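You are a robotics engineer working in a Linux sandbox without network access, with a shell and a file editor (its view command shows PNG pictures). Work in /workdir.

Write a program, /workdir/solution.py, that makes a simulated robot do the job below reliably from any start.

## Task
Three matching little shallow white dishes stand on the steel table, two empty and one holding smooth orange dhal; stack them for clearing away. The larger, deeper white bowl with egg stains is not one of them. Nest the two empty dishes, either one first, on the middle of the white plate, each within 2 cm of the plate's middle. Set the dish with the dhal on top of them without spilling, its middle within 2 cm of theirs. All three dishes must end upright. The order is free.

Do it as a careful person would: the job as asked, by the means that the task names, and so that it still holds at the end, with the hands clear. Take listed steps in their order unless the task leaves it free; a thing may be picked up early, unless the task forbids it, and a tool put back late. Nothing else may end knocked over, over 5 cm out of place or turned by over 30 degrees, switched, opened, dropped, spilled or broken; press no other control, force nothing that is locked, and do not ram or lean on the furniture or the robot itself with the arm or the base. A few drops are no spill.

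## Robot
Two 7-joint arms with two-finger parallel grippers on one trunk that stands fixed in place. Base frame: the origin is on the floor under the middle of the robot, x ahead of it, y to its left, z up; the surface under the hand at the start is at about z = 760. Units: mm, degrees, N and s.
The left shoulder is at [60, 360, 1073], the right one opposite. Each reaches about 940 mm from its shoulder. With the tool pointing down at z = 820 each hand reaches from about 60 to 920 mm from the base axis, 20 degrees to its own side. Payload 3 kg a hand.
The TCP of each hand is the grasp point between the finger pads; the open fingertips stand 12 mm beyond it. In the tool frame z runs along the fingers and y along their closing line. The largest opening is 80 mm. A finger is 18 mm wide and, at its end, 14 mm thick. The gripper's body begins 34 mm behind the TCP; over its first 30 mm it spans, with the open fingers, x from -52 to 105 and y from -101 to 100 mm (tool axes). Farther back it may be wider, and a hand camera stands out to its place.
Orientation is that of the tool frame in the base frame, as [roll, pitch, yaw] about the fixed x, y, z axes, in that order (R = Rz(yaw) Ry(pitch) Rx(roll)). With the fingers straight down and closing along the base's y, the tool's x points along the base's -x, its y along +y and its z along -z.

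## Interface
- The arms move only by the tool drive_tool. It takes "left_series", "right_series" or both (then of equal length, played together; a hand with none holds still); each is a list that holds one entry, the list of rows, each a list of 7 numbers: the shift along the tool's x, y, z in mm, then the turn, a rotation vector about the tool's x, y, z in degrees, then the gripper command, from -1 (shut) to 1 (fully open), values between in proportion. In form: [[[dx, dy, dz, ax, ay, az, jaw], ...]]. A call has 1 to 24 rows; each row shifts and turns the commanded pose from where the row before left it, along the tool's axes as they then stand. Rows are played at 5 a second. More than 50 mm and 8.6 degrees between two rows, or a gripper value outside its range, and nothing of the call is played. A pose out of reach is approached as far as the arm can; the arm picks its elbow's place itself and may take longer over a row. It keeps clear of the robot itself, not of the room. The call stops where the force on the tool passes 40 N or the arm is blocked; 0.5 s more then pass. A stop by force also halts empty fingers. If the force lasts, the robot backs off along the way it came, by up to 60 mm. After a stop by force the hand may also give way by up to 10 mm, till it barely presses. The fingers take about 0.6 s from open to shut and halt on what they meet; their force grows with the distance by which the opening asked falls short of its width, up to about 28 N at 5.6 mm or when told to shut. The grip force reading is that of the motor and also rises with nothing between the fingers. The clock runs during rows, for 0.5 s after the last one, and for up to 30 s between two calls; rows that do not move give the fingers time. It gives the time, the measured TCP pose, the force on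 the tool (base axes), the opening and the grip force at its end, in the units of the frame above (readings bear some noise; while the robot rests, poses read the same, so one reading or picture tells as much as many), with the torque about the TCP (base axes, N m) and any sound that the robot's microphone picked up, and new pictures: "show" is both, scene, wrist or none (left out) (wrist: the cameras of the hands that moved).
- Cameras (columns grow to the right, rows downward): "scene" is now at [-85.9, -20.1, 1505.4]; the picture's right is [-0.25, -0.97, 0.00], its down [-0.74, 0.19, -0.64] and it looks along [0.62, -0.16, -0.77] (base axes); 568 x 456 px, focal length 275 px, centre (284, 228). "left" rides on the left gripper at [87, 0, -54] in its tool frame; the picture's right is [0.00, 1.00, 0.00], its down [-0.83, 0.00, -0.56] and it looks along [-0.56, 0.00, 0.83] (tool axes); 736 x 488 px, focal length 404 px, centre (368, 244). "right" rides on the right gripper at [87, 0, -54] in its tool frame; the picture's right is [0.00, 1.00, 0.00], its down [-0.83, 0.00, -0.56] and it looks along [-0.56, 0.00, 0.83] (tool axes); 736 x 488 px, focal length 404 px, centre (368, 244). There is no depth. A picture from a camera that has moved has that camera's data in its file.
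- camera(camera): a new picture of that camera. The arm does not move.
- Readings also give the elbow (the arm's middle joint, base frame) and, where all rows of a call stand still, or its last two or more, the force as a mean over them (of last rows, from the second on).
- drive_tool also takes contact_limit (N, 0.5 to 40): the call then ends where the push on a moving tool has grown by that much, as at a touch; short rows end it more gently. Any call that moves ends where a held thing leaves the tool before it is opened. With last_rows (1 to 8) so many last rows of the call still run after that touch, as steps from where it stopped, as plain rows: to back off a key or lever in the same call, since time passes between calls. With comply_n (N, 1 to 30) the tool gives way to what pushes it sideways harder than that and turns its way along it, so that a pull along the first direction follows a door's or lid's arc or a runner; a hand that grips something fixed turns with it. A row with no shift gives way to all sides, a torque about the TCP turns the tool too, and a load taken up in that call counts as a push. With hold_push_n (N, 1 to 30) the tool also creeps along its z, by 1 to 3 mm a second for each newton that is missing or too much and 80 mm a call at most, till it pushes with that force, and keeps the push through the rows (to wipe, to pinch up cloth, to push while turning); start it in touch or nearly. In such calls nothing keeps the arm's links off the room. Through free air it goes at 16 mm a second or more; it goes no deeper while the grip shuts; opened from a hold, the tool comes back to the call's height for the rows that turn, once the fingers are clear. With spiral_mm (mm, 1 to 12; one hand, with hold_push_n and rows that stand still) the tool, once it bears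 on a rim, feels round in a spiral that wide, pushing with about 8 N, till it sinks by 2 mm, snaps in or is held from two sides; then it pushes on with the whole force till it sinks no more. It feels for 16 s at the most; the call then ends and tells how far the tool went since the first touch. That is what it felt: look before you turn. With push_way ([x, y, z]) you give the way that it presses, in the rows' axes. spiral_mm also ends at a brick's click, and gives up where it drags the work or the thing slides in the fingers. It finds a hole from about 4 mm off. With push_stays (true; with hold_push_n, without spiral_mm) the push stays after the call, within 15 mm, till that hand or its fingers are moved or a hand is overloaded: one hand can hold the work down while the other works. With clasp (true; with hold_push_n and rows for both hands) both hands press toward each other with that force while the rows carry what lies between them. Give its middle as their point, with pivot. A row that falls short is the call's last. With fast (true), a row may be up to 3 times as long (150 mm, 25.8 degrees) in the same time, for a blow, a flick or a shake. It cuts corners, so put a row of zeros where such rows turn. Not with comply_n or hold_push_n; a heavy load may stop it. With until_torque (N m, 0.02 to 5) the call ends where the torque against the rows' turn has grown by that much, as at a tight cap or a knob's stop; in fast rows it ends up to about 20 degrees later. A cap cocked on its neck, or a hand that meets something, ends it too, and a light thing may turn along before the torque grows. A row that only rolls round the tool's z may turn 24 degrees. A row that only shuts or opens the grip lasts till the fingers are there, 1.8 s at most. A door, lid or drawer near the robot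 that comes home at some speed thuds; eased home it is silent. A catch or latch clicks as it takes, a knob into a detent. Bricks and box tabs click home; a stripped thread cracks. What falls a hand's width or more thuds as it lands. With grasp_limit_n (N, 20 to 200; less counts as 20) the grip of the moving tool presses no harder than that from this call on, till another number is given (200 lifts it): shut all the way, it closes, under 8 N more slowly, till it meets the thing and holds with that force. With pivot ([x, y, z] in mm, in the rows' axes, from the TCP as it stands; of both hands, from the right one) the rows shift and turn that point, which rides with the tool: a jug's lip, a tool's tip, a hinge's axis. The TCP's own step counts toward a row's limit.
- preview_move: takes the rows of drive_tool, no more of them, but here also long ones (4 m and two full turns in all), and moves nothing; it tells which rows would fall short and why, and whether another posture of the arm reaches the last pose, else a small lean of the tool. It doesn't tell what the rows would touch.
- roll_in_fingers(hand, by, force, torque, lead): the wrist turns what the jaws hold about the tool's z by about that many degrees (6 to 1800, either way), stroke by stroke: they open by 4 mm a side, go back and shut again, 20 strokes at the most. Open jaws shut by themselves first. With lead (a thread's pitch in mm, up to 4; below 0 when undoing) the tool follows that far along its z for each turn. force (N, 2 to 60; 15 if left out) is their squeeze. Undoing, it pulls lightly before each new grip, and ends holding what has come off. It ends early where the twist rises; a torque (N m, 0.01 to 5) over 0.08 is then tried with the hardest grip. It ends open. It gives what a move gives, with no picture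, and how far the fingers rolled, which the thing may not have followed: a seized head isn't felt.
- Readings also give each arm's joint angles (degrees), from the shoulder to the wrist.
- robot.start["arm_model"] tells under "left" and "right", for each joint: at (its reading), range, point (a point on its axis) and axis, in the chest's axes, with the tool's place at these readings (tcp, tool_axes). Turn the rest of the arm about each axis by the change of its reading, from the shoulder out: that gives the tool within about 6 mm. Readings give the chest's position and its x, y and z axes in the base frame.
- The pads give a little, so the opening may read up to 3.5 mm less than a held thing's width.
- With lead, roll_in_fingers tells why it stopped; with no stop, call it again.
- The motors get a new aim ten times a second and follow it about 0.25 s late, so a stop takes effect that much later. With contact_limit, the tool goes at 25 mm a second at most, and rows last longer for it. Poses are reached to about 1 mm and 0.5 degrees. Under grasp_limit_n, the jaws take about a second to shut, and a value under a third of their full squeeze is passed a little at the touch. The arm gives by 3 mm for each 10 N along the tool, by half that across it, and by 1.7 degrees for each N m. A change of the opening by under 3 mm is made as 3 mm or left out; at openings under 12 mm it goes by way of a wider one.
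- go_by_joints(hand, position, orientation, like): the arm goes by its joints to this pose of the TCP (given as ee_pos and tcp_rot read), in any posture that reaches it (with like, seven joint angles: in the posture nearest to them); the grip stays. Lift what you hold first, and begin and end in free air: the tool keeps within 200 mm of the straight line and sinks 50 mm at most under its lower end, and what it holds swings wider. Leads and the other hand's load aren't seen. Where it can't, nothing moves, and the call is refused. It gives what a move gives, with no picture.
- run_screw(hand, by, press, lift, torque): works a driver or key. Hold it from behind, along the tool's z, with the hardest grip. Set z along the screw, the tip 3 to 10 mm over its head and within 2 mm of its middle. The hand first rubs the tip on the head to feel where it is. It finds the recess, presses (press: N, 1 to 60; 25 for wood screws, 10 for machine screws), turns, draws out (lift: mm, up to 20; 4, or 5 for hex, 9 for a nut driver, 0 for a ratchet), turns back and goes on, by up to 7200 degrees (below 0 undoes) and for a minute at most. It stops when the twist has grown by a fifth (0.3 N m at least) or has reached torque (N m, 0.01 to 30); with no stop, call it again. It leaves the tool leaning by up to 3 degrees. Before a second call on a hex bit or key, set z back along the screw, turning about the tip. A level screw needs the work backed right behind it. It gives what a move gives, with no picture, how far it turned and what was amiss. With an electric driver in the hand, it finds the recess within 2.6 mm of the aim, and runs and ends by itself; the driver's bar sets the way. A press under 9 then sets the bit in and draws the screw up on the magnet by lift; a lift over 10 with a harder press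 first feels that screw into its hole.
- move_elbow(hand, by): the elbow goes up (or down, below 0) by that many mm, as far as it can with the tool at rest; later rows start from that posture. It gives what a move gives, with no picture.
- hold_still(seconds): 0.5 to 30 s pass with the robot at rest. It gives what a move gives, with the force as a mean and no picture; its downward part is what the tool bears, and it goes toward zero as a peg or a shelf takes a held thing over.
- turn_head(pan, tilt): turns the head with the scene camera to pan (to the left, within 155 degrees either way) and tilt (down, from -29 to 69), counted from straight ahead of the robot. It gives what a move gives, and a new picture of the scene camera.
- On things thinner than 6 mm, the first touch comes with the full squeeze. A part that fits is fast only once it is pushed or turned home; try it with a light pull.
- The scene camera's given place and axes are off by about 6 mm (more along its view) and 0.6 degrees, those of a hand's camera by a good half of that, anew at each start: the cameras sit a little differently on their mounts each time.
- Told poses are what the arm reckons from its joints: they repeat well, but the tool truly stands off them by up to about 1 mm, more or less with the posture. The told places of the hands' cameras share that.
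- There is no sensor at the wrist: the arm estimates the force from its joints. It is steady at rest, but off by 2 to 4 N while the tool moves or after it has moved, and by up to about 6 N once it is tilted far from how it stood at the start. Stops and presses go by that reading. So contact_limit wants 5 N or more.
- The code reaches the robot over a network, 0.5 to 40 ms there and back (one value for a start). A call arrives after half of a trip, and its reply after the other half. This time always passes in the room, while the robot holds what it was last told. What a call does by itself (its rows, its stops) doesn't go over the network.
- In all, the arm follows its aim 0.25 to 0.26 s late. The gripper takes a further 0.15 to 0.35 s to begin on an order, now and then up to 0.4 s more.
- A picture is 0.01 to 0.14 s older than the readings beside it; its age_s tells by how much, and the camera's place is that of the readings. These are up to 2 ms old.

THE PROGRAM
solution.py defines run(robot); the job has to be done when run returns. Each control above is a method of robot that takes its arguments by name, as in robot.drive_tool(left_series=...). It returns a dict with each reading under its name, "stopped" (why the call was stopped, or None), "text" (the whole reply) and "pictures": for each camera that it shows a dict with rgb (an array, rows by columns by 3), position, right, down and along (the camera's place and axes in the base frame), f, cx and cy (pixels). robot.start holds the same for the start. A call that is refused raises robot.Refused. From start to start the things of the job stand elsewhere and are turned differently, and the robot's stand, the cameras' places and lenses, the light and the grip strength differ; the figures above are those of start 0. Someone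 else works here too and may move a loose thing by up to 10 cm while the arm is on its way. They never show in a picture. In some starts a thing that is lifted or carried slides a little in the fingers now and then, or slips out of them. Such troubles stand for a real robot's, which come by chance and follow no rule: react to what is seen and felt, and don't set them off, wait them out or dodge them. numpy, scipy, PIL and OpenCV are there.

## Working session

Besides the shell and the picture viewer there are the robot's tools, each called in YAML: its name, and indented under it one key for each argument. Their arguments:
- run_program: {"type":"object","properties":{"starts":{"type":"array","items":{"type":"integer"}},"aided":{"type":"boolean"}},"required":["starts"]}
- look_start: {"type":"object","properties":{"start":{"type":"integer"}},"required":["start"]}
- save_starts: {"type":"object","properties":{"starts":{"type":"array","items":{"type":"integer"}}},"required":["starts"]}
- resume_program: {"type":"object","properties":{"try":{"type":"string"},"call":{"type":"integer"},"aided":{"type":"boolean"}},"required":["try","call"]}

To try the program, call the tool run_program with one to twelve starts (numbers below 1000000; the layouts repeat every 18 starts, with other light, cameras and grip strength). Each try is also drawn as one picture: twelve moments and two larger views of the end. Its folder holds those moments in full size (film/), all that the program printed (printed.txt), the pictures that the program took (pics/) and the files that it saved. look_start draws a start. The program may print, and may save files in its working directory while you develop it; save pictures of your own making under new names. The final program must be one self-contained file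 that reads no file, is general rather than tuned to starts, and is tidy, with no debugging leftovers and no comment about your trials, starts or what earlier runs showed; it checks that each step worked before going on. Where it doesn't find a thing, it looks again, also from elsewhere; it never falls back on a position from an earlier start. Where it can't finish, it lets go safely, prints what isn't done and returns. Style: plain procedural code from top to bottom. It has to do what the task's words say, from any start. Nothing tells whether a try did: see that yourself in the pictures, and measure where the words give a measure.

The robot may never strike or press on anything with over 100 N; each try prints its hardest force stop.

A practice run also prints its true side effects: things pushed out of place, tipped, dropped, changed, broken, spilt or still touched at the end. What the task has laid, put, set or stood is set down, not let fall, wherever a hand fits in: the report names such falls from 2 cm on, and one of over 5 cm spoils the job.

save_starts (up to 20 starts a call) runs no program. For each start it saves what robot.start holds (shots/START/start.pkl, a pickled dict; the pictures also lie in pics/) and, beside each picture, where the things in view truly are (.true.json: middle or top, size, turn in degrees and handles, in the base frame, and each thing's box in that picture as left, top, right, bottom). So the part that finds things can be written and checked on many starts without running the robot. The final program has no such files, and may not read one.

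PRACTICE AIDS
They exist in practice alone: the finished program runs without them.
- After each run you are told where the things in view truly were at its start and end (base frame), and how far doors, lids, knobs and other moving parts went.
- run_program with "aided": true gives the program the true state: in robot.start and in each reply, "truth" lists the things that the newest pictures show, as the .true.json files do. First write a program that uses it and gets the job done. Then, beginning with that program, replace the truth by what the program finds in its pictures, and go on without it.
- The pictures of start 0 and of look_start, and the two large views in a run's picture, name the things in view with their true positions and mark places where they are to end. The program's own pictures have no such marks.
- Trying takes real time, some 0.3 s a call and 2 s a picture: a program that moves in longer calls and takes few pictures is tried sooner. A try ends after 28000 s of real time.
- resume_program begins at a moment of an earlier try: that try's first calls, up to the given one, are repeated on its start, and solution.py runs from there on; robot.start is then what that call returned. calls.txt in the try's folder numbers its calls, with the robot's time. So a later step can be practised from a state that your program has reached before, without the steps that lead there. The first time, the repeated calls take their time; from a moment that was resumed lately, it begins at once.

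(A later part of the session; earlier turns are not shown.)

```bash
cd /workdir && cp main.py solution.py && wc -l solution.py && cat solution.py
```

```text
1007 solution.py
"""Stacks the three little dishes on the plate, the one with the dhal on top.

The dishes are wider than the jaws, so each is pinched by its wall. Rims are found as circles of known size
in the pictures of the hand cameras. Every round looks at the plate, moves one dish and looks again.
Lengths are in mm, angles in degrees, places in the base frame. A rim is a dict with its centre and normal.
"""
from itertools import product

import cv2
import numpy as np
from scipy.ndimage import map_coordinates
from scipy.spatial.transform import Rotation

UP = np.array([0.0, 0.0, 1.0])
TABLE_Z = 760.0

# Rims: radius and height of the middle of the lip, and how far the wall under it leans from upright.
DISH = dict(radius=43.6, height=35.0, flare=14.0)
PLATE = dict(radius=83.0, height=18.5, flare=75.0)
LIP = 1.5
PLATE_FLOOR = 6.0
NEST_STEP = 20.0

SIDE = {"left": 1, "right": -1}
OTHER = {"left": "right", "right": "left"}
FINGERS_DOWN = np.diag([-1.0, 1.0, -1.0])
CAMERA_IN_TOOL = np.array([87.0, 0.0, -54.0])
CAMERA_LEAN = 34.0
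PAD_CORNER = np.array([8.3, 50.5, -5.8])
FINGERTIP = 12.0
LONGEST_ARM = 712.0
TRAVEL_Z = 960.0

GRIP_DEPTH, FIRM_DEPTH = 15.0, 8.0
OPEN, READY, LET_GO, SHUT = 80.0, 22.0, 15.0, 0.0
LOW_CARRY, HIGH_CARRY, PASS_OVER, HOVER = 16.0, 44.0, 13.0, 16.0
BESIDE_PLATE, ON_PLATE, BESIDE_PILE = 140.0, 125.0, 105.0
OFF_MIDDLE = {1: 10.0, 2: 15.0, 3: 18.0}
ROUNDS = 25


class Setback(Exception):
    """A step did not work; the round ends and the next one looks afresh."""


class Missing(Exception):
    """A thing was not found from any of the places to look from."""


# ---------------------------------------------------------------- geometry

def unit(v):
    return v / np.linalg.norm(v, axis=-1, keepdims=True)


def apart(a, b):
    return np.linalg.norm((np.asarray(a) - b)[..., :2], axis=-1)


def at_height(point, z):
    return np.array([point[0], point[1], z])


def heading(angle):
    return np.array([np.cos(np.radians(angle)), np.sin(np.radians(angle)), 0.0])


def bearing(way):
    return np.degrees(np.arctan2(way[1], way[0]))


def turn(vector):
    return Rotation.from_rotvec(vector, degrees=True).as_matrix()


def turn_vector(matrix):
    return Rotation.from_matrix(matrix).as_rotvec(degrees=True)


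def tilt_of(normal):
    return np.degrees(np.arccos(np.clip(normal[2], -1, 1)))


def levelling(normal):
    """The smallest rotation that sets this normal upright."""
    return turn(unit(np.cross(normal, UP) + 1e-12) * tilt_of(normal))


def spokes(normal, count):
    first = unit(np.cross([0.0, 1.0, 0.0], normal))
    angles = np.arange(count) * 2 * np.pi / count
    return np.outer(np.cos(angles), first) + np.outer(np.sin(angles), np.cross(normal, first))


def tipped(normal, tilt):
    return unit(normal + tilt @ spokes(normal, 4)[:2])


def shell(kind, rim, margin=0.0):
    """Points on the outside of a dish or plate: its rim, its belly and its foot."""
    out = spokes(rim["normal"], 32)
    rings = ((0, 0), (3, 18), (19, 35)) if kind is DISH else ((0, 0), (30, 18))
    return np.vstack([rim["centre"] + (kind["radius"] + LIP + margin - narrower) * out
                      - (lower + (margin if lower else -margin - LIP)) * rim["normal"] for narrower, lower in rings])


def seat_height(level):
    """Height of the rim of the first, second or third dish on the plate."""
    return TABLE_Z + PLATE_FLOOR + DISH["height"] + NEST_STEP * (level - 1)


# ---------------------------------------------------------------- pictures

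def project(cam, points):
    d = points - cam["position"]
    depth = np.maximum(d @ cam["along"], 1.0)
    return np.stack([cam["cx"] + cam["f"] * (d @ cam["right"]) / depth,
                     cam["cy"] + cam["f"] * (d @ cam["down"]) / depth], axis=-1)


def back_project(cam, pixels, origin, normal):
    rays = cam["along"] + ((pixels[:, :1] - cam["cx"]) * cam["right"]
                           + (pixels[:, 1:] - cam["cy"]) * cam["down"]) / cam["f"]
    length = ((origin - cam["position"]) @ normal) / np.minimum(rays @ normal, -1e-3)
    return cam["position"] + rays * length[:, None]


def sample(image, pixels, mode="constant"):
    return map_coordinates(image, [pixels[..., 1], pixels[..., 0]], order=1, mode=mode)


def brightness(pic):
    return cv2.GaussianBlur(np.log(pic["rgb"].astype(np.float32).mean(axis=2) + 10), (0, 0), 0.9)


def camera_place(pic, axes):
    """Where a hand camera truly sits in the tool's frame.

    With the jaws wide open, the corner where each black pad meets its grey carrier has a known place.
    """
    view = np.array([pic["right"], pic["down"], pic["along"]]) @ axes
    light = brightness(pic)
    middle = np.array([pic["cx"], pic["cy"]])
    shifts = np.stack(np.meshgrid(np.arange(-75.0, 76), np.arange(-65.0, 66)), axis=-1)
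    corners = []
    for side in (-1, 1):
        aside, below, ahead = view @ (PAD_CORNER * [1, side, 1] - CAMERA_IN_TOOL)
        guess = middle + pic["f"] / ahead * np.array([aside, below])
        score = 0
        for start, way in (((0, 0), (-34, -56)), ((-4, 0), (-30, 45))):
            across = 2 * unit(np.array([abs(way[1]) * side, -way[0] * np.sign(way[1])], float))
            for t in np.linspace(0.15, 0.8, 10):
                at = guess + shifts + (np.array(start) + t * np.array(way)) * [side, 1]
                step = sample(light, at + across, "nearest") - sample(light, at - across, "nearest")
                score = score + np.minimum(step, 1.2)
        corners.append(guess + shifts.reshape(-1, 2)[cv2.GaussianBlur(score, (0, 0), 1.2).argmax()])
    depth = pic["f"] * 2 * PAD_CORNER[1] / (corners[1][0] - corners[0][0])
    between = ((corners[0] + corners[1]) / 2 - middle) * depth / pic["f"]
    return PAD_CORNER * [1, 0, 1] - np.array([*between, depth]) @ view


def hide(cam, points):
    """Leaves what lies behind these points out of all further reading of the picture."""
    if np.min((points - cam["position"]) @ cam["along"]) > 5:
        cv2.fillConvexPoly(cam["free"], cv2.convexHull(np.round(project(cam, points)).astype(np.int32)), 0)


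def prepare(pic, mount, place, axes, width):
    """A hand camera's picture with its true place, its gradients and the fingers masked."""
    cam = dict(pic, **{key: np.array(pic[key], float) for key in ("right", "down", "along")})
    cam["position"] = place + axes @ mount
    light = brightness(pic)
    cam["gx"] = cv2.Sobel(light, cv2.CV_32F, 1, 0) / 8
    cam["gy"] = cv2.Sobel(light, cv2.CV_32F, 0, 1) / 8
    cam["free"] = np.pad(np.ones(np.array(light.shape) - 6, np.uint8), 3)
    for side in (-1, 1):
        for part in (((13, -1, 16), (-8, -1, 17)), ((-6, 8, 19), (-34, 10, 36))):
            box = [(x, side * (width / 2 + y), z) for z, *ys in part for y in ys for x in (-11, 11)]
            hide(cam, place + np.array(box) @ axes.T)
    return cam


def edge_points(cam):
    """The pixels on edges, faint ones too, and the edges' directions."""
    gx, gy = ((cam[key] * 10000).astype(np.int16) for key in ("gx", "gy"))
    rows, cols = np.nonzero(cv2.Canny(gx, gy, 100, 200, L2gradient=True) * cam["free"])
    return np.c_[cols, rows].astype(float), unit(np.c_[-cam["gy"][rows, cols], cam["gx"][rows, cols]])


def clutter_in(cam):
    """Places on the table where the picture shows edges of things; those of shadows and dust are too soft."""
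    colour = cv2.GaussianBlur(np.log(cam["rgb"].astype(np.float32) + 10), (0, 0), 1.6)
    steepness = sum(np.hypot(*np.gradient(layer)) for layer in (colour.min(axis=2), colour[..., 0] - colour[..., 2]))
    rows, cols = np.nonzero(steepness * cam["free"] > 0.09)
    return back_project(cam, np.c_[cols, rows], TABLE_Z * UP, UP)


# ---------------------------------------------------------------- finding rims

def outline(cam, kind, centre, normal):
    """Pixels of a rim's sharp edge, the directions that lead off the lip there, and the pixels per mm."""
    out = spokes(normal, 96)
    ring = centre + kind["radius"] * out
    tangent = np.cross(normal, out)
    flare = np.radians(kind["flare"])
    wall = -np.cos(flare) * normal - np.sin(flare) * out
    off = unit(np.cross(tangent, ring - cam["position"]))
    off *= np.where(np.sum(off * wall, axis=1) < 0, 1, -1)[:, None]
    pixels = project(cam, ring + LIP * off)
    across = unit(project(cam, ring + LIP * off + tangent) - pixels + 1e-9)[:, ::-1] * [1, -1]
    across *= np.sign(np.sum(across * (pixels - project(cam, ring)), axis=1))[:, None]
    return pixels, across, cam["f"] / np.maximum((ring - cam["position"]) @ cam["along"], 1.0)


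def nearest_edges(cam, pixels, across, window):
    """For each pixel, how far across the best edge within the window lies, and its steepness."""
    steps = np.linspace(-1, 1, 41)
    offsets = window[:, None] * steps
    at = pixels[:, None] + offsets[..., None] * across[:, None]
    gx, gy = sample(cam["gx"], at), sample(cam["gy"], at)
    fall = -(gx * across[:, :1] + gy * across[:, 1:])
    skew = np.abs(gx * across[:, 1:] - gy * across[:, :1])
    strength = np.maximum(np.maximum(fall, -0.6 * fall) - skew, 0) * sample(cam["free"], at)
    best = (np.sqrt(strength) * (1 - 0.5 * steps ** 2)).argmax(axis=1)
    rows = np.arange(len(pixels))
    return offsets[rows, best], strength[rows, best] * (np.abs(steps[best]) < 1)


def rate_rim(cams, kind, centre, normal, within=0.8):
    """The rim, with the part of it that is in view (seen) and the part of that which lies on edges (match)."""
    seen = hits = 0
    for cam in cams:
        pixels, across, scale = outline(cam, kind, centre, normal)
        visible = sample(cam["free"], pixels) > 0
        miss, strength = nearest_edges(cam, pixels, across, np.maximum(2 * within * scale, 2.5))
        close = np.abs(miss) < np.maximum(within * scale, 1.0)
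        hits += np.mean(visible * close * np.clip(strength / 0.012, 0, 1))
        seen += visible.mean()
    return dict(centre=centre, normal=normal, seen=seen / len(cams), match=hits / max(seen, 0.05))


def fit_rim(cams, kind, centre, normal=UP, height_play=3.0, tilt_play=2.0):
    """Draws a rim onto the edges of the pictures; the plays tell how unsure its height and tilt are."""
    play = np.array([30, 30, height_play, np.radians(tilt_play), np.radians(tilt_play)])
    change = np.zeros(5)

    def drawn(cam, by):
        return outline(cam, kind, centre + by[:3], tipped(normal, by[3:]))

    for window in (5, 3, 2, 1.5, 1, 1):
        rows, misses = [np.diag(1 / play)], [-change / play]
        for cam in cams:
            pixels, across, scale = drawn(cam, change)
            miss, strength = nearest_edges(cam, pixels, across, np.maximum(window * scale, 1.5))
            slopes = np.array([np.sum((drawn(cam, change + step)[0] - pixels) * across, axis=1) / step.sum()
                               for step in np.diag([0.05, 0.05, 0.05, 0.001, 0.001])]).T
            steady = np.abs(slopes[:, :3]).max(axis=1) < 3 * scale
            trust = steady * np.minimum(strength / 0.02, 1) / (1 + (miss / np.maximum(0.4 * window * scale, 0.7)) ** 2)
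            weight = np.sqrt(trust) / np.maximum(scale, 1.5)
            rows.append(slopes * weight[:, None])
            misses.append(miss * weight)
        change = change + np.linalg.lstsq(np.vstack(rows), np.concatenate(misses), rcond=None)[0]
    return rate_rim(cams, kind, centre + change[:3], tipped(normal, change[3:]), 0.8 if kind is DISH else 1.3)


def vote(cam, edges, kind, origin, normal, span, count):
    """Likely middles of rims in a plane, within span of its origin, as (strength, centre, normal)."""
    pixels, way = edges
    points = back_project(cam, pixels, origin, normal)
    steps = back_project(cam, pixels + way, origin, normal) - points
    length = np.minimum(np.linalg.norm(steps, axis=1), 5)
    inward = unit(np.cross(steps, normal) + 1e-9) * (kind["radius"] + LIP)
    axes = spokes(normal, 4)[:2]
    cells = np.floor(((np.vstack([points + inward, points - inward]) - origin) @ axes.T + span) / 2).astype(int)
    inside = np.all((cells >= 0) & (cells < span), axis=1)
    grid = np.bincount(cells[inside] @ [span, 1], np.tile(length, 2)[inside], span * span)
    grid = grid.reshape(span, span).astype(np.float32)
    blur = kind["radius"] / 30
    grid = cv2.GaussianBlur(grid, (0, 0), blur) - cv2.GaussianBlur(grid, (0, 0), 4 * blur)
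    peaks = np.argwhere((grid == cv2.dilate(grid, np.ones((7, 7)))) & (grid > 0))
    peaks = peaks[np.argsort(-grid[tuple(peaks.T)])[:count]]
    return [(grid[tuple(peak)], origin + (2 * peak + 1 - span) @ axes, normal) for peak in peaks]


def colours(cam, centre, normal, radii):
    pixels = project(cam, np.vstack([centre + radius * spokes(normal, 40) for radius in radii]))
    pixels = np.round(pixels[sample(cam["free"], pixels) > 0]).astype(int)
    return cam["rgb"][pixels[:, 1], pixels[:, 0]].astype(float) + 1


def is_china(cam, kind, rim):
    """Whether the inside of the rim is evenly white but for dhal; notes in the rim whether there is dhal."""
    radii = np.linspace(0.2 if kind is DISH else 0.65, 0.9, 8) * kind["radius"]
    inside = colours(cam, rim["centre"], rim["normal"], radii)
    around = colours(cam, rim["centre"], UP, kind["radius"] + np.array([30, 55, 80, 105]))
    if len(inside) < 30 or len(around) < 10:
        return False
    red, green, blue = inside.T
    orange = (blue < 0.55 * red) & (green > 0.5 * red) & (green < red)
    pale = inside.min(axis=1) > 0.65 * inside.max(axis=1)
    rim["dhal"] = bool(orange.mean() > 0.15)
    if pale.mean() < 0.1 or np.mean(pale | orange) < 0.8:
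        return False
    dark, usual, light = np.percentile(inside[pale].mean(axis=1), [10, 50, 90])
    return dark > 0.45 * light and usual > 0.7 * np.percentile(around.mean(axis=1), 30)


def distinct(cam, rims):
    """Of rims that lie over each other in the picture, keeps the best; in doubt, the more level one."""
    kept = []
    for rim in sorted(rims, key=lambda rim: 0.003 * tilt_of(rim["normal"]) - rim["match"]):
        rays = unit(np.array([other["centre"] for other in kept + [rim]]) - cam["position"])
        if np.all(np.linalg.norm(rays[:-1] - rays[-1], axis=1) * np.linalg.norm(rim["centre"] - cam["position"]) > 35):
            kept.append(rim)
    return kept


def standing_rims(cams, kind, around, span, least=0.7, in_view=0.5):
    """Level rims of this kind at the height of around and within span of it, the best first."""
    guesses = vote(cams[0], edge_points(cams[0]), kind, around, UP, span, 3 + span // 80)
    rims = [fit_rim(cams, kind, centre) for _, centre, _ in guesses]
    return distinct(cams[0], [rim for rim in rims if rim["match"] > least and rim["seen"] > in_view
                              and abs(rim["centre"][2] - around[2]) < 9 and tilt_of(rim["normal"]) < 8])


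def dishes_near(cams, around):
    """The dishes that two pictures show near a place, however high or askew they stand."""
    lowest, highest = TABLE_Z + DISH["height"] - 7, seat_height(3) + 18
    edges = edge_points(cams[0])
< truncated lines 332-690 >
...ce * heading(angle), TABLE_Z + DISH["height"])
            if (cv2.pointPolygonTest(region, (float(spot[0]), float(spot[1])), True) > -30
                    and np.sum(apart(clutter, spot) < 60) < 4 and all(apart(spot, other) > 115 for other in dishes)):
                spots.append(spot)
    return sorted(spots, key=lambda spot: max(max(apart(spot, shoulder(hand)) for hand in SIDE), 780)
                  + 0.3 * apart(spot, dish["centre"]))


# ---------------------------------------------------------------- handling a dish

def pinch_dish(bot, plan, dish):
    """Comes down astride the dish's wall, watching it on the way, and shuts the jaws."""
    hand = plan["hand"]
    place, axes = pinch_pose(dish, plan["angle"], plan["facing"], plan["lean"])
    on_table = abs(dish["centre"][2] - TABLE_Z - DISH["height"]) < 4 and tilt_of(dish["normal"]) < 4
    doubt = 3 if on_table else 6
    for gap in (65, 27):
        if not move(bot, hand, (place - gap * unit(axes[:, 2] - UP), axes), 20):
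            raise Setback("the hand could not get down to the dish")
        rim = fit_rim([look(bot, hand)], DISH, dish["centre"], dish["normal"], doubt, doubt)
        if rim["match"] < 0.7 or np.linalg.norm(rim["centre"] - dish["centre"]) > 5 + doubt:
            raise Setback("the dish is no longer where it was")
        dish = dict(rim, centre=at_height(rim["centre"], TABLE_Z + DISH["height"]), normal=UP) if on_table else rim
        place, axes = pinch_pose(dish, plan["angle"], plan["facing"], plan["lean"])
    move(bot, hand, (place, axes), 5, contact_limit=8)
    if np.linalg.norm(pose(bot, hand)[0] - place) > 4:
        raise Setback("the fingers met something before they were astride the wall")
    set_jaws(bot, hand, SHUT)
    if not 0.8 < bot["now"][hand + "_width"] < 9:
        let_go(bot, hand)
        raise Setback("the jaws did not shut on the dish's wall")
    bot["load"] = dict(hand=hand, hold=hold_of(dish, *pose(bot, hand)), origin=dish["centre"], last_seen=dish["centre"])
    bot["lost_at"] = []


def let_go(bot, hand):
    set_jaws(bot, hand, LET_GO if bot["now"][hand + "_width"] < 9 else READY + 10)
    bot["load"] = None
    place, axes = pose(bot, hand)
    move(bot, hand, (place - 28 * axes[:, 2], axes), 8)
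    rise(bot, hand)


def held_rim(bot):
    place, axes = pose(bot, bot["load"]["hand"])
    return dict(centre=place + axes @ bot["load"]["hold"]["centre"], normal=axes @ bot["load"]["hold"]["normal"])


def check_grip(bot):
    hand = bot["load"]["hand"]
    if bot["now"][hand + "_width"] < 0.8 or "left the tool" in str(bot["now"]["stopped"]):
        bot["lost_at"] = [held_rim(bot)["centre"], bot["load"]["last_seen"]]
        bot["laid"] = None
        bot["now"] = bot["robot"].hold_still(seconds=1.0)
        let_go(bot, hand)
        raise Setback("the dish slipped out of the fingers")


def rim_in_fingers(bot, cam):
    """Finds the held dish in its hand's picture, also where it has slid down and droops."""
    place, axes = pose(bot, bot["load"]["hand"])
    rim = fit_rim([cam], DISH, **held_rim(bot), height_play=10, tilt_play=10)
    if rim["match"] > 0.85:
        return rim
    outward = -np.sign(bot["load"]["hold"]["centre"][1])
    guesses = []
    for slide, droop in product(range(-3, 19, 3), range(-10, 35, 5)):
        swing = turn([-outward * (DISH["flare"] - droop), 0, 0])
        centre = [0, 0, FINGERTIP - GRIP_DEPTH + slide] + swing @ [0, -outward * DISH["radius"], LIP]
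        guesses.append(rate_rim([cam], DISH, place + axes @ centre, axes @ swing @ -UP, 2.5))
    guesses.sort(key=lambda guess: -guess["match"])
    rims = [fit_rim([cam], DISH, guess["centre"], guess["normal"], 10, 10) for guess in guesses[:6]]
    return max([rim] + rims, key=lambda rim: rim["match"])


def check_hold(bot):
    """Measures how the dish lies in the fingers; gives the picture with the dish masked, and the grip's depth."""
    hand = bot["load"]["hand"]
    for again in (False, True):
        if again:
            bot["now"] = bot["robot"].hold_still(seconds=0.5)
        check_grip(bot)
        cam = look(bot, hand)
        rim = rim_in_fingers(bot, cam)
        hold = hold_of(rim, *pose(bot, hand))
        to_fingers = unit(np.cross(np.cross(hold["normal"], -hold["centre"]), hold["normal"]))
        lip = hold["centre"] + LIP * hold["normal"] + DISH["radius"] * to_fingers
        depth = FINGERTIP - lip[2] if rim["match"] > 0.65 and abs(lip[1]) < 6 else 0.0
        if depth > FIRM_DEPTH:
            break
    if rim["match"] > 0.65 and abs(lip[1]) < 15:
        bot["load"].update(hold=hold, last_seen=rim["centre"])
    hide(cam, shell(DISH, held_rim(bot), 2))
    return cam, depth


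def carry(bot, centres, step, yaw=None, **options):
    """Takes the held dish, level, through these places of its rim's middle; tells whether it got to the last.

    It gathers and loses speed gradually, up to a step in each row, so that the dhal lies still.
    """
    hand, hold = bot["load"]["hand"], bot["load"]["hold"]
    fine = [pose(bot, hand)]
    yaw = bearing(-fine[0][1][:, 0]) if yaw is None else yaw
    for centre in centres:
        fine += path(hand, fine[-1], carrying_pose(hold, centre, yaw), step / 15, hold["centre"], 0.5)
    t = np.linspace(0, 1, len(fine) // 10 + 2)[1:]
    picks = np.round((3 * t ** 2 - 2 * t ** 3) * (len(fine) - 1)).astype(int)
    arrived = play(bot, hand, [fine[pick] for pick in picks], **options)
    check_grip(bot)
    return arrived


def set_down(bot, centre):
    """Lowers the held dish until it stands with its rim near centre; tells whether it does."""
    for over, step, limit in ((6, 5, 7), (-4, 2, 5), (-4, 2, 5)):
        if held_rim(bot)["centre"][2] > centre[2] + max(over, 3):
            carry(bot, [centre + over * UP], step, contact_limit=limit)
    return held_rim(bot)["centre"][2] < centre[2] + 6


def put_back(bot):
    """Stands the held dish on the table if it is just above it, or else where it came from."""
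    load, here = bot["load"], held_rim(bot)["centre"]
    spot = at_height(here, TABLE_Z + DISH["height"])
    if apart(here, bot["plate"]["centre"]) < ON_PLATE - 5 or here[2] > spot[2] + LOW_CARRY + 8:
        spot = load["origin"]
        carry(bot, [at_height(here, load["clear_z"]), at_height(spot, load["clear_z"]), spot + HOVER * UP], 30)
    set_down(bot, spot)
    remember(bot, DISH, [dict(held_rim(bot), dhal=load["dhal"])])
    let_go(bot, load["hand"])


def plate_has_moved(bot, hand):
    """Has the idle hand look at the plate, and notes its new place if it clearly stands elsewhere."""
    cam = look(bot, hand)
    plates = [rim for rim in standing_rims([cam], PLATE, bot["plate"]["centre"], 140, 0.6, 0.6)
              if is_china(cam, PLATE, rim)]
    if plates and min(apart(rim["centre"], bot["plate"]["centre"]) for rim in plates) > 25:
        remember(bot, PLATE, plates[:1])
        bot["plate"] = plates[0]
        return True
    return False


def seat_below(cam, goal, level):
    """Where the next dish has to go, as the picture from above the plate shows it."""
    if level == 1:
        kind, height = PLATE, TABLE_Z + PLATE["height"]
    else:
        kind, height = DISH, seat_height(level - 1)
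    rims = [fit_rim([cam], kind, at_height(goal, height), height_play=1.5, tilt_play=1)]
    rims = [rim for rim in rims if rim["match"] > 0.65 and rim["seen"] > 0.2]
    rims = rims or standing_rims([cam], kind, at_height(goal, height), 130, 0.7, 0.25)
    if not rims:
        raise Setback("the place for the dish could not be made out")
    return at_height(rims[0]["centre"], goal[2])


def move_dish(bot, plan, dish, level):
    """Takes the dish to the plan's goal: to this level on the plate or, at level 0, to a spot on the table."""
    hand, legs, goal = plan["hand"], plan["legs"], plan["goal"]
    clear_z = max(centre[2] for centre in sum(legs, []))
    pinch_dish(bot, plan, dish)
    bot["load"].update(dhal=dish["dhal"], clear_z=clear_z)
    bot["sightings"] = [old for old in bot["sightings"]
                        if old["kind"] is PLATE or apart(old["centre"], dish["centre"]) > 20]
    place, axes = pose(bot, hand)
    if not move(bot, hand, (place + (legs[0][0][2] - dish["centre"][2]) * UP, axes), 6):
        check_grip(bot)
        raise Setback("the dish could not be lifted")
    for done, leg in zip(legs, legs[1:]):
        _, depth = check_hold(bot)
        here = held_rim(bot)["centre"]
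        if apart(done[-1], bot["plate"]["centre"]) > ON_PLATE - 5:
            if depth < FIRM_DEPTH:
                raise Setback("the dish slid in the fingers")
            if plate_has_moved(bot, OTHER[hand]):
                raise Setback("the plate is no longer where it was")
        if not carry(bot, [at_height(here, done[-1][2])] + leg, 45 if len(leg) > 1 else 28, plan["yaw"]):
            bot["stalled"].append((hand, plan["facing"]))
            raise Setback("the dish could not be carried on")
    for _ in range(3):
        cam, depth = check_hold(bot)
        here = held_rim(bot)["centre"]
        if depth < FIRM_DEPTH and apart(here, goal) < 15:
            break
        goal = seat_below(cam, goal, level) if level else goal
        if apart(here, goal) < 7:
            break
        carry(bot, [at_height(here, clear_z), at_height(goal, clear_z), goal + HOVER * UP], 20)
    else:
        raise Setback("the dish could not be brought over its place")
    if not set_down(bot, goal) and depth > FIRM_DEPTH:
        raise Setback("the dish did not go down into its place")
    remember(bot, DISH, [dict(held_rim(bot), dhal=dish["dhal"])])
    let_go(bot, hand)


# ---------------------------------------------------------------- the job

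def read_pile(plate, dishes):
    """How many dishes stand as they should on the plate, the top one of them, and those that stand amiss."""
    count, top, amiss = 0, None, []
    for dish in dishes:
        distance, z = apart(dish["centre"], plate["centre"]), dish["centre"][2]
        level = int(np.clip(round((z - seat_height(1)) / NEST_STEP) + 1, 1, 3))
        if (distance < OFF_MIDDLE[level] and tilt_of(dish["normal"]) < 7 and abs(z - seat_height(level)) < 8
                and dish["dhal"] == (level == 3)):
            count, top = level, dish
        elif distance < ON_PLATE:
            amiss.append(dish)
    return count, top, amiss


def inspect_plate(bot):
    """Finds the plate and gives the view of it.

    Unless that shows what the hands left there, it looks a second time, and after a slip also where that was.
    """
    known = bot["plate"]
    if known:
        remember(bot, PLATE, [known])
    plate, view = search(bot, PLATE, lambda rim: True,
                         lambda rim: apart(rim["centre"], known["centre"]) if known else -rim["match"])
    if plate is None:
        raise Missing("the plate was not found")
    bot["plate"] = plate
    bot["trodden"].append(plate["centre"])

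    def as_left(view):
        count, _, amiss = read_pile(plate, view["dishes"])
        return count == bot["laid"] and not amiss

    if not as_left(view):
        view = max(view, look_closely(bot, plate["centre"], 40.0),
                   key=lambda view: (as_left(view), sum(dish["match"] for dish in view["dishes"])))
    for point in bot["lost_at"]:
        if apart(point, plate["centre"]) > 60:
            view["dishes"] += [dish for dish in look_closely(bot, point)["dishes"]
                               if all(apart(dish["centre"], other["centre"]) > 25 for other in view["dishes"])]
    remember(bot, PLATE, [plate])
    remember(bot, DISH, view["dishes"])
    return plate, view


def one_round(bot):
    """Looks at the plate and moves the dish that is due; tells whether the pile was found complete."""
    plate, view = inspect_plate(bot)
    count, top, amiss = read_pile(plate, view["dishes"])
    bot["count"] = bot["laid"] = count
    if count == 3:
        return True
    clutter = view["clutter"]
    if amiss:
        dish = max(amiss, key=lambda rim: rim["centre"][2])
    else:
        dish, dish_view = search(
            bot, DISH, lambda rim: rim["dhal"] == (count == 2) and apart(rim["centre"], plate["centre"]) > 100,
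            lambda rim: apart(rim["centre"], plate["centre"]) + 1000 * (rim.get("match", 1) < 0.85))
        if dish is None:
            raise Missing("the next dish was not found")
        clutter = np.vstack([clutter[apart(clutter, dish["centre"]) > 100], dish_view["clutter"]])
    bot["trodden"] += [dish["centre"]] + [old["centre"] for old in bot["sightings"]
                                          if old["kind"] is DISH and old.get("match", 0) > 0.9]
    top_z = max([plate["centre"][2]] + [rim["centre"][2] + 45 * np.sin(np.radians(tilt_of(rim["normal"])))
                                        for rim in amiss + [top] if rim is not None and rim is not dish])
    alone = len(amiss) == 1 and (top is not None or dish["centre"][2] < seat_height(1) + 12)
    if (not amiss or alone) and dish["dhal"] == (count == 2):
        goal = at_height((top or plate)["centre"], seat_height(count + 1))
        plan = plan_move(bot, dish, goal, top_z, clutter)
        if plan:
            move_dish(bot, plan, dish, count + 1)
            bot["laid"] = count + 1
            return False
    for spot in free_spots(bot, dish, clutter)[:8]:
        plan = plan_move(bot, dish, spot, top_z, clutter)
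        if plan:
            move_dish(bot, plan, dish, 0)
            return False
    raise Setback("no hand can take the dish")


def free_hands(bot):
    """Stands a dish that is still held down safely and lifts both hands clear."""
    try:
        if bot["load"]:
            put_back(bot)
    except (Setback, bot["robot"].Refused) as setback:
        print("While putting the dish back:", setback)
    if bot["load"]:
        set_down(bot, at_height(held_rim(bot)["centre"], TABLE_Z + DISH["height"]))
        let_go(bot, bot["load"]["hand"])
    for hand in SIDE:
        rise(bot, hand)


def run(robot):
    bot = dict(robot=robot, now=robot.start, opening={hand: OPEN for hand in SIDE}, mount={},
               sightings=[], trodden=[], lost_at=[], stalled=[], plate=None, load=None, count=0, laid=0)
    for hand in SIDE:
        pic = robot.start["pictures"][hand]
        bot["mount"][hand] = camera_place(pic, pose(bot, hand)[1])
        note_sightings(bot, prepare(pic, bot["mount"][hand], *pose(bot, hand), OPEN))
    for _ in range(ROUNDS):
        try:
            if one_round(bot):
                break
        except (Setback, robot.Refused) as setback:
            print("Looking again:", setback)
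            free_hands(bot)
        except Missing as missing:
            print("Giving up:", missing)
            break
    for hand in SIDE:
        park(bot, hand)
    if bot["count"] == 3:
        print("Done: the three dishes are stacked on the plate, the dhal on top.")
    else:
        print(f"Not done: {bot['count']} of the three dishes were seen standing as they should on the plate.")
```

```bash
cd /workdir && sed -n 328,695p solution.py
```

```text
    lowest, highest = TABLE_Z + DISH["height"] - 7, seat_height(3) + 18
    edges = edge_points(cams[0])
    normals = [turn(tilt * heading(way)) @ UP
               for tilt, every in ((0, 360), (11, 45), (21, 24), (30, 20)) for way in range(0, 360, every)]
    guesses = []
    for normal in normals:
        spare = 2 * tilt_of(normal)
        for z in np.arange(lowest + 7 - spare, highest + spare, 13):
            guesses += [guess for guess in vote(cams[0], edges, DISH, at_height(around, z), normal, 150, 4)
                        if lowest - 5 < guess[1][2] < highest + 5]
    tried, rims = [], []
    for _, centre, normal in sorted(guesses, key=lambda guess: -guess[0]):
        if len(tried) == 32:
            break
        if sum(np.linalg.norm(centre - other) < 30 for other in tried) >= 4:
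            continue
        tried.append(centre)
        rim = fit_rim(cams[:1], DISH, centre, normal, 15, 15)
        if rim["match"] < 0.6:
            continue
        for _ in range(4):
            rim = fit_rim(cams, DISH, rim["centre"], rim["normal"], 15, 15)
            if not 0.45 < rim["match"] < 0.95:
                break
        if (rim["match"] > 0.75 and rim["seen"] > 0.65 and lowest < rim["centre"][2] < highest
                and apart(rim["centre"], around) < ON_PLATE + 10):
            rims.append(rim)
    return [rim for rim in distinct(cams[0], rims) if is_china(cams[0], DISH, rim)]


# ---------------------------------------------------------------- moving the arms

def pose(bot, hand):
    rotation = Rotation.from_euler("xyz", bot["now"][hand + "_tcp_rot"], degrees=True)
    return np.array(bot["now"][hand + "_ee_pos"], float), rotation.as_matrix()


def shoulder(hand):
    return np.array([60.0, 360.0 * SIDE[hand], 1073.0])


def stretch(hand, place, axes):
    """The least distance from shoulder to wrist with the tool in this pose."""
    way = place - 207 * axes[:, 2] - shoulder(hand)
    along = way @ axes[:, 2]
    return np.hypot(along, np.linalg.norm(way - along * axes[:, 2]) - 88)


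def wrist_turn(hand, place, axes):
    """The tool's yaw, and how far that leaves the last joint from the middle of its range."""
    middle = bearing(place - shoulder(hand)) - 45 * SIDE[hand]
    off = (bearing(-axes[:, 0]) - middle + 180) % 360 - 180
    return middle + off, off


def path(hand, start, goal, step, pivot=np.zeros(3), most_turn=7.0):
    """Poses from start to goal; the pivot (tool frame) goes straight and the wrist turns within its range."""
    yaws = [wrist_turn(hand, *end)[0] for end in (start, goal)]
    leans = [turn_vector(turn(-yaw * UP) @ axes @ FINGERS_DOWN) for yaw, (_, axes) in zip(yaws, (start, goal))]
    points = [place + axes @ pivot for place, axes in (start, goal)]
    angle = np.hypot(yaws[1] - yaws[0], np.linalg.norm(leans[1] - leans[0]))
    length = np.linalg.norm(points[1] - points[0]) + np.radians(angle) * np.linalg.norm(pivot)
    count = int(np.ceil(max(length / step, angle / most_turn, 1)))
    poses = []
    for t in np.arange(1, count + 1) / count:
        axes = turn(((1 - t) * yaws[0] + t * yaws[1]) * UP) @ turn((1 - t) * leans[0] + t * leans[1]) @ FINGERS_DOWN
        poses.append(((1 - t) * points[0] + t * points[1] - axes @ pivot, axes))
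    return poses


def rows_through(bot, hand, poses):
    rows = []
    for (place, axes), (next_place, next_axes) in zip([pose(bot, hand)] + poses, poses):
        row = [*axes.T @ (next_place - place), *turn_vector(axes.T @ next_axes), bot["opening"][hand] / 40 - 1]
        rows.append([float(value) for value in row])
    return rows


def play(bot, hand, poses, **options):
    """Drives the tool through the poses; tells whether it got to the last one unhindered."""
    for first in range(0, len(poses), 24):
        rows = rows_through(bot, hand, poses[first:first + 24])
        bot["now"] = bot["robot"].drive_tool(**{hand + "_series": [rows]}, **options)
        place, axes = pose(bot, hand)
        goal_place, goal_axes = poses[first + len(rows) - 1]
        if (bot["now"]["stopped"] or np.linalg.norm(place - goal_place) > 6
                or np.linalg.norm(turn_vector(axes.T @ goal_axes)) > 4):
            return False
    return True


def move(bot, hand, goal, step=35.0, pivot=np.zeros(3), **options):
    return play(bot, hand, path(hand, pose(bot, hand), goal, step, pivot), **options)


def set_jaws(bot, hand, opening):
    bot["opening"][hand] = opening
    bot["now"] = bot["robot"].drive_tool(**{hand + "_series": [[[0, 0, 0, 0, 0, 0, opening / 40 - 1]] * 3]})


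def rise(bot, hand):
    place, axes = pose(bot, hand)
    if place[2] < TRAVEL_Z - 10:
        move(bot, hand, (at_height(place, TRAVEL_Z), axes), 25)


def travel(bot, hand, goal, opening=OPEN):
    """Takes the empty hand, elbow up, to a pose well above the table; tells whether it got there."""
    rise(bot, hand)
    if bot["opening"][hand] != opening:
        set_jaws(bot, hand, opening)
    place, axes = goal
    angles = Rotation.from_matrix(axes).as_euler("xyz", degrees=True)
    posture = np.array([-SIDE[hand] * bearing(place - shoulder(hand)), 20, 0, 110, 0, 55,
                        SIDE[hand] * wrist_turn(hand, place, axes)[1] - 45])
    try:
        bot["now"] = bot["robot"].go_by_joints(hand=hand, position=place.tolist(), orientation=angles.tolist(),
                                               like=posture.tolist())
    except bot["robot"].Refused:
        return move(bot, hand, goal)
    return np.linalg.norm(pose(bot, hand)[0] - place) < 6


def aim(eye, target):
    """The pose of the tool whose camera looks from eye at target."""
    lean = np.degrees(np.arctan2(apart(target, eye), eye[2] - target[2])) - CAMERA_LEAN
    axes = turn(bearing(target - eye) * UP) @ turn([0, -lean, 0]) @ FINGERS_DOWN
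    return eye - axes @ CAMERA_IN_TOOL, axes


def park(bot, hand):
    """Draws the hand back to its own side, from where it watches the plate."""
    eye = shoulder(hand) + [230, 150 * SIDE[hand], 20]
    target = bot["plate"]["centre"] if bot["plate"] else at_height(eye + [300, 0, 0], TABLE_Z)
    goal = aim(eye, target + unit(at_height(target - eye, 0)) * min(0, 650 - apart(target, eye)))
    if np.linalg.norm(pose(bot, hand)[0] - goal[0]) > 25:
        travel(bot, hand, goal)


# ---------------------------------------------------------------- looking

def look(bot, hand):
    pic = bot["robot"].camera(camera=hand)["pictures"][hand]
    return prepare(pic, bot["mount"][hand], *pose(bot, hand), bot["now"][hand + "_width"])


def nearer_hand(point):
    return min(SIDE, key=lambda hand: apart(point, shoulder(hand)))


def remember(bot, kind, rims):
    for rim in rims:
        bot["sightings"] = [old for old in bot["sightings"]
                            if old["kind"] is not kind or apart(old["centre"], rim["centre"]) > 45]
        bot["sightings"].append(dict(rim, kind=kind))


def note_sightings(bot, cam):
    """Remembers what may be a dish or the plate in a wide view."""
    for kind, least in ((PLATE, 0.55), (DISH, 0.72)):
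        around = at_height(cam["position"] + 400 * cam["along"], TABLE_Z + kind["height"])
        remember(bot, kind, [rim for rim in standing_rims([cam], kind, around, 600, least)
                             if apart(rim["centre"], shoulder(nearer_hand(rim["centre"]))) < 980
                             and is_china(cam, kind, rim)])


def look_widely(bot, hand, distance, angle):
    way = heading(angle * SIDE[hand])
    eye = at_height(shoulder(hand) + max(distance - 240, 200) * way, 1120)
    park(bot, OTHER[hand])
    travel(bot, hand, aim(eye, at_height(shoulder(hand) + distance * way, TABLE_Z)))
    note_sightings(bot, look(bot, hand))


def look_closely(bot, point, sweep=0.0):
    """Looks at a place from two sides; gives the plates and dishes there and the edges of everything else.

    A sweep takes both views that far round the place, toward the other hand's side.
    """
    hand = nearer_hand(point)
    park(bot, OTHER[hand])
    distance = apart(point, shoulder(hand))
    back = -max(125, distance - 660) * unit(at_height(point - shoulder(hand), 0))
    cams = []
    for angle in sweep * SIDE[hand] + np.array([-17, 17]):
        travel(bot, hand, aim(at_height(point + turn(angle * UP) @ back, 1040), at_height(point, TABLE_Z + 25)))
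        cams.append(look(bot, hand))
    dishes = dishes_near(cams, point)
    for cam in cams:
        for dish in dishes:
            hide(cam, shell(DISH, dish, 3))
    plates = [rim for rim in standing_rims(cams, PLATE, at_height(point, TABLE_Z + PLATE["height"]), 260, 0.6, 0.4)
              if is_china(cams[0], PLATE, rim)]
    bot["sightings"] = [old for old in bot["sightings"]
                        if apart(old["centre"], point) > (ON_PLATE if old["kind"] is DISH else 70)]
    remember(bot, DISH, dishes)
    remember(bot, PLATE, plates)
    for cam in cams:
        for old in bot["sightings"]:
            hide(cam, shell(old["kind"], old, 7))
        if bot["plate"]:
            hide(cam, shell(PLATE, bot["plate"], 7))
    clutter = np.vstack([clutter_in(cam) for cam in cams])
    clutter = np.unique(np.round(clutter[apart(clutter, point) < 350] / 5) * 5, axis=0)
    return dict(point=point, plates=plates, dishes=dishes, clutter=clutter)


def search(bot, kind, wanted, rank):
    """Checks sightings from close by, and gathers more from other places, until a wanted thing is confirmed."""
    views = [(hand, distance, angle)
             for distance, angle in ((600, -22), (780, -18), (400, -20), (600, 20), (760, 40), (400, 35), (620, 70))
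             for hand in SIDE]
    checked = []
    while True:
        fresh = [old for old in bot["sightings"] if old["kind"] is kind and wanted(old)
                 and sum(apart(old["centre"], point) < 40 for point in checked) < 2]
        if fresh:
            point = min(fresh, key=rank)["centre"]
            again = any(apart(point, other) < 40 for other in checked)
            checked.append(point)
            view = look_closely(bot, point, 30.0 * again)
            found = [rim for rim in view["plates" if kind is PLATE else "dishes"]
                     if wanted(rim) and apart(rim["centre"], point) < 45]
            if found:
                return min(found, key=lambda rim: apart(rim["centre"], point)), view
        elif views:
            look_widely(bot, *views.pop(0))
        else:
            return None, None


# ---------------------------------------------------------------- planning

def pinch_pose(dish, angle, facing, lean):
    """The tool astride the dish's wall on the side at this angle; facing (1 or -1) picks the camera's side."""
    out = levelling(dish["normal"]).T @ heading(angle)
    z = -np.cos(np.radians(lean)) * dish["normal"] - np.sin(np.radians(lean)) * out
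    x = facing * np.cross(out, -dish["normal"])
    place = dish["centre"] + LIP * dish["normal"] + DISH["radius"] * out + (GRIP_DEPTH - FINGERTIP) * z
    return place, np.c_[x, np.cross(z, x), z]


def hold_of(dish, place, axes):
    """The rim as it lies in the tool's frame."""
    return dict(centre=axes.T @ (dish["centre"] - place), normal=axes.T @ dish["normal"])


def carrying_pose(hold, centre, yaw):
    """The pose of the tool that holds the dish level with its rim's middle at centre."""
    axes = levelling(FINGERS_DOWN @ hold["normal"]) @ FINGERS_DOWN
    axes = turn((yaw - bearing(-axes[:, 0])) * UP) @ axes
    return centre - axes @ hold["centre"], axes


def pose_cost(hand, place, axes, solid, clutter):
    """How awkward a pose is: for the arm, and for what stands around. Infinite where it can't be taken."""
    length, twist = stretch(hand, place, axes), abs(wrist_turn(hand, place, axes)[1])
    if length > LONGEST_ARM or twist > 150:
        return np.inf

    def in_hand(points, lowest):
        x, y, z = ((points - place) @ axes).T
        fingers = (np.abs(x) < 14) & (np.abs(y) < READY / 2 + 19) & (z < FINGERTIP + 3)
        body = (x > -57) & (x < 110) & (np.abs(y) < 106) & (z < lowest)
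        return fingers, body

    if np.any(in_hand(solid, -30)) or place[2] - 34 * axes[2, 2] - 101 * abs(axes[2, 1]) < TABLE_Z + 8:
        return np.inf
    at_fingers = in_hand(clutter + 30 * UP, -30)[0].sum()
    under_body = in_hand(clutter + 100 * UP, -30)[1].sum()
    return ((max(length - 640, 0) / 30) ** 2 + (max(430 - length, 0) / 40) ** 2 + (max(twist - 90, 0) / 30) ** 2
            + min(at_fingers / 2, 6) + np.sqrt(under_body) / 3)


def way_there(dish, goal, plate, top_z, obstacles):
    """The legs of the way of the rim's middle: up, low over the table, and in one arc onto the plate."""
    start = dish["centre"]
    over_z = max(top_z + LIP + PASS_OVER + DISH["height"], goal[2] + HOVER)
    if apart(start, plate["centre"]) < ON_PLATE:
        over_z = max(over_z, start[2] + NEST_STEP + 8)
        return [[at_height(start, over_z)], [at_height(goal, over_z), goal + HOVER * UP]]
    to_plate = apart(goal, plate["centre"]) < ON_PLATE
    away = unit(at_height(start - goal, 0))
    last_low = goal + away * min(apart(start, goal), BESIDE_PLATE * to_plate)
    along = np.clip((obstacles - start) @ -away, 0, apart(start, last_low) + 20)
    in_way = (apart(obstacles, start - along[:, None] * away) < 47) & (apart(obstacles, start) > 50)
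    low_z = max(TABLE_Z + DISH["height"] + (HIGH_CARRY if in_way.sum() > 10 else LOW_CARRY), start[2] + 12)
    legs = [[at_height(start, low_z)], [at_height(last_low, low_z)]]
    if to_plate:
        legs.append([at_height(goal + away * BESIDE_PILE, over_z), at_height(goal, over_z), goal + HOVER * UP])
    return legs


def options_for(dish, legs, solid, clutter):
    """Ways to pinch the dish and to turn it on its way."""
    options = []
    for hand, facing in product(SIDE, (1, -1)):
        for more_lean in (0, 8, 15):
            lean = DISH["flare"] + more_lean
            hold = hold_of(dish, *pinch_pose(dish, 0, facing, DISH["flare"]))
            ends = []
            for yaw in range(0, 360, 15):
                poses = [carrying_pose(hold, leg[-1], yaw) for leg in legs[1:]]
                ends.append((yaw, wrist_turn(hand, *poses[-1])[0],
                             np.mean([pose_cost(hand, *end, solid, clutter) for end in poses])))
            for angle in range(0, 360, 15):
                pinch = pinch_pose(dish, angle, facing, lean)
                first = wrist_turn(hand, *pinch)[0]
                cost, yaw = min((cost + ((last - first) / 50) ** 2, yaw) for yaw, last, cost in ends)
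                cost += 1.6 * more_lean + pose_cost(hand, *pinch, solid, clutter)
                if cost < np.inf:
                    options.append(dict(hand=hand, angle=angle, facing=facing, lean=lean, yaw=yaw, hold=hold,
                                        cost=cost))
    return options


def can_follow(bot, hand, poses):
    """Asks the robot whether the arm can go through these poses from where it is."""
    way = []
    for start, goal in zip([pose(bot, hand)] + poses, poses):
        way += path(hand, start, goal, 200, most_turn=30)
    reply = bot["robot"].preview_move(**{hand + "_series": [rows_through(bot, hand, way[:24])]})
    return "would fall short" not in reply["text"]


def plan_move(bot, dish, goal, top_z, clutter):
    """Chooses the hand, its hold and the way to goal, and brings that hand above the dish; None if neither can."""
    plate = bot["plate"]
    others = [old for old in bot["sightings"] if old["kind"] is DISH and apart(old["centre"], dish["centre"]) > 20]
    solid = np.vstack([shell(PLATE, plate)] + [shell(DISH, other) for other in others])
    obstacles = np.vstack([clutter, solid[apart(solid, goal) > 100]])
    legs = way_there(dish, goal, plate, top_z, obstacles)
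    options = options_for(dish, legs, solid, clutter)
    options.sort(key=lambda option: option["cost"] + 6 * bot["stalled"].count((option["hand"], option["facing"])))
    refused = []
    for option in options:
        hand = option["hand"]
        if refused.count((hand, option["facing"])) == 4:
            continue
        place, axes = pinch = pinch_pose(dish, option["angle"], option["facing"], option["lean"])
        poses = [pinch, (place + (legs[0][0][2] - dish["centre"][2]) * UP, axes)]
        poses += [carrying_pose(option["hold"], centre, option["yaw"]) for centre in sum(legs[1:], [])]
        swing = path(hand, poses[1], poses[2], 30, option["hold"]["centre"], 15)
        if any(pose_cost(hand, *step, solid, clutter) == np.inf for step in swing):
            continue
        park(bot, OTHER[hand])
        poses.append(carrying_pose(option["hold"], goal, option["yaw"]))
        if travel(bot, hand, (at_height(place, TRAVEL_Z), axes), READY) and can_follow(bot, hand, poses):
            return dict(option, legs=legs, goal=goal)
        refused.append((hand, option["facing"]))
    return None


def free_spots(bot, dish, clutter):
    """Bare places between the things of the job where a dish can stand, those easy for both hands first."""
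    region = cv2.convexHull(np.array([place[:2] for place in bot["trodden"]], np.float32))
    dishes = [old["centre"] for old in bot["sightings"] if old["kind"] is DISH]
    spots = []
    for distance in (165, 200, 240):
        for angle in range(0, 360, 15):
            spot = at_height(bot["plate"]["centre"] + distance * heading(angle), TABLE_Z + DISH["height"])
            if (cv2.pointPolygonTest(region, (float(spot[0]), float(spot[1])), True) > -30
                    and np.sum(apart(clutter, spot) < 60) < 4 and all(apart(spot, other) > 115 for other in dishes)):
                spots.append(spot)
    return sorted(spots, key=lambda spot: max(max(apart(spot, shoulder(hand)) for hand in SIDE), 780)
                  + 0.3 * apart(spot, dish["centre"]))
```

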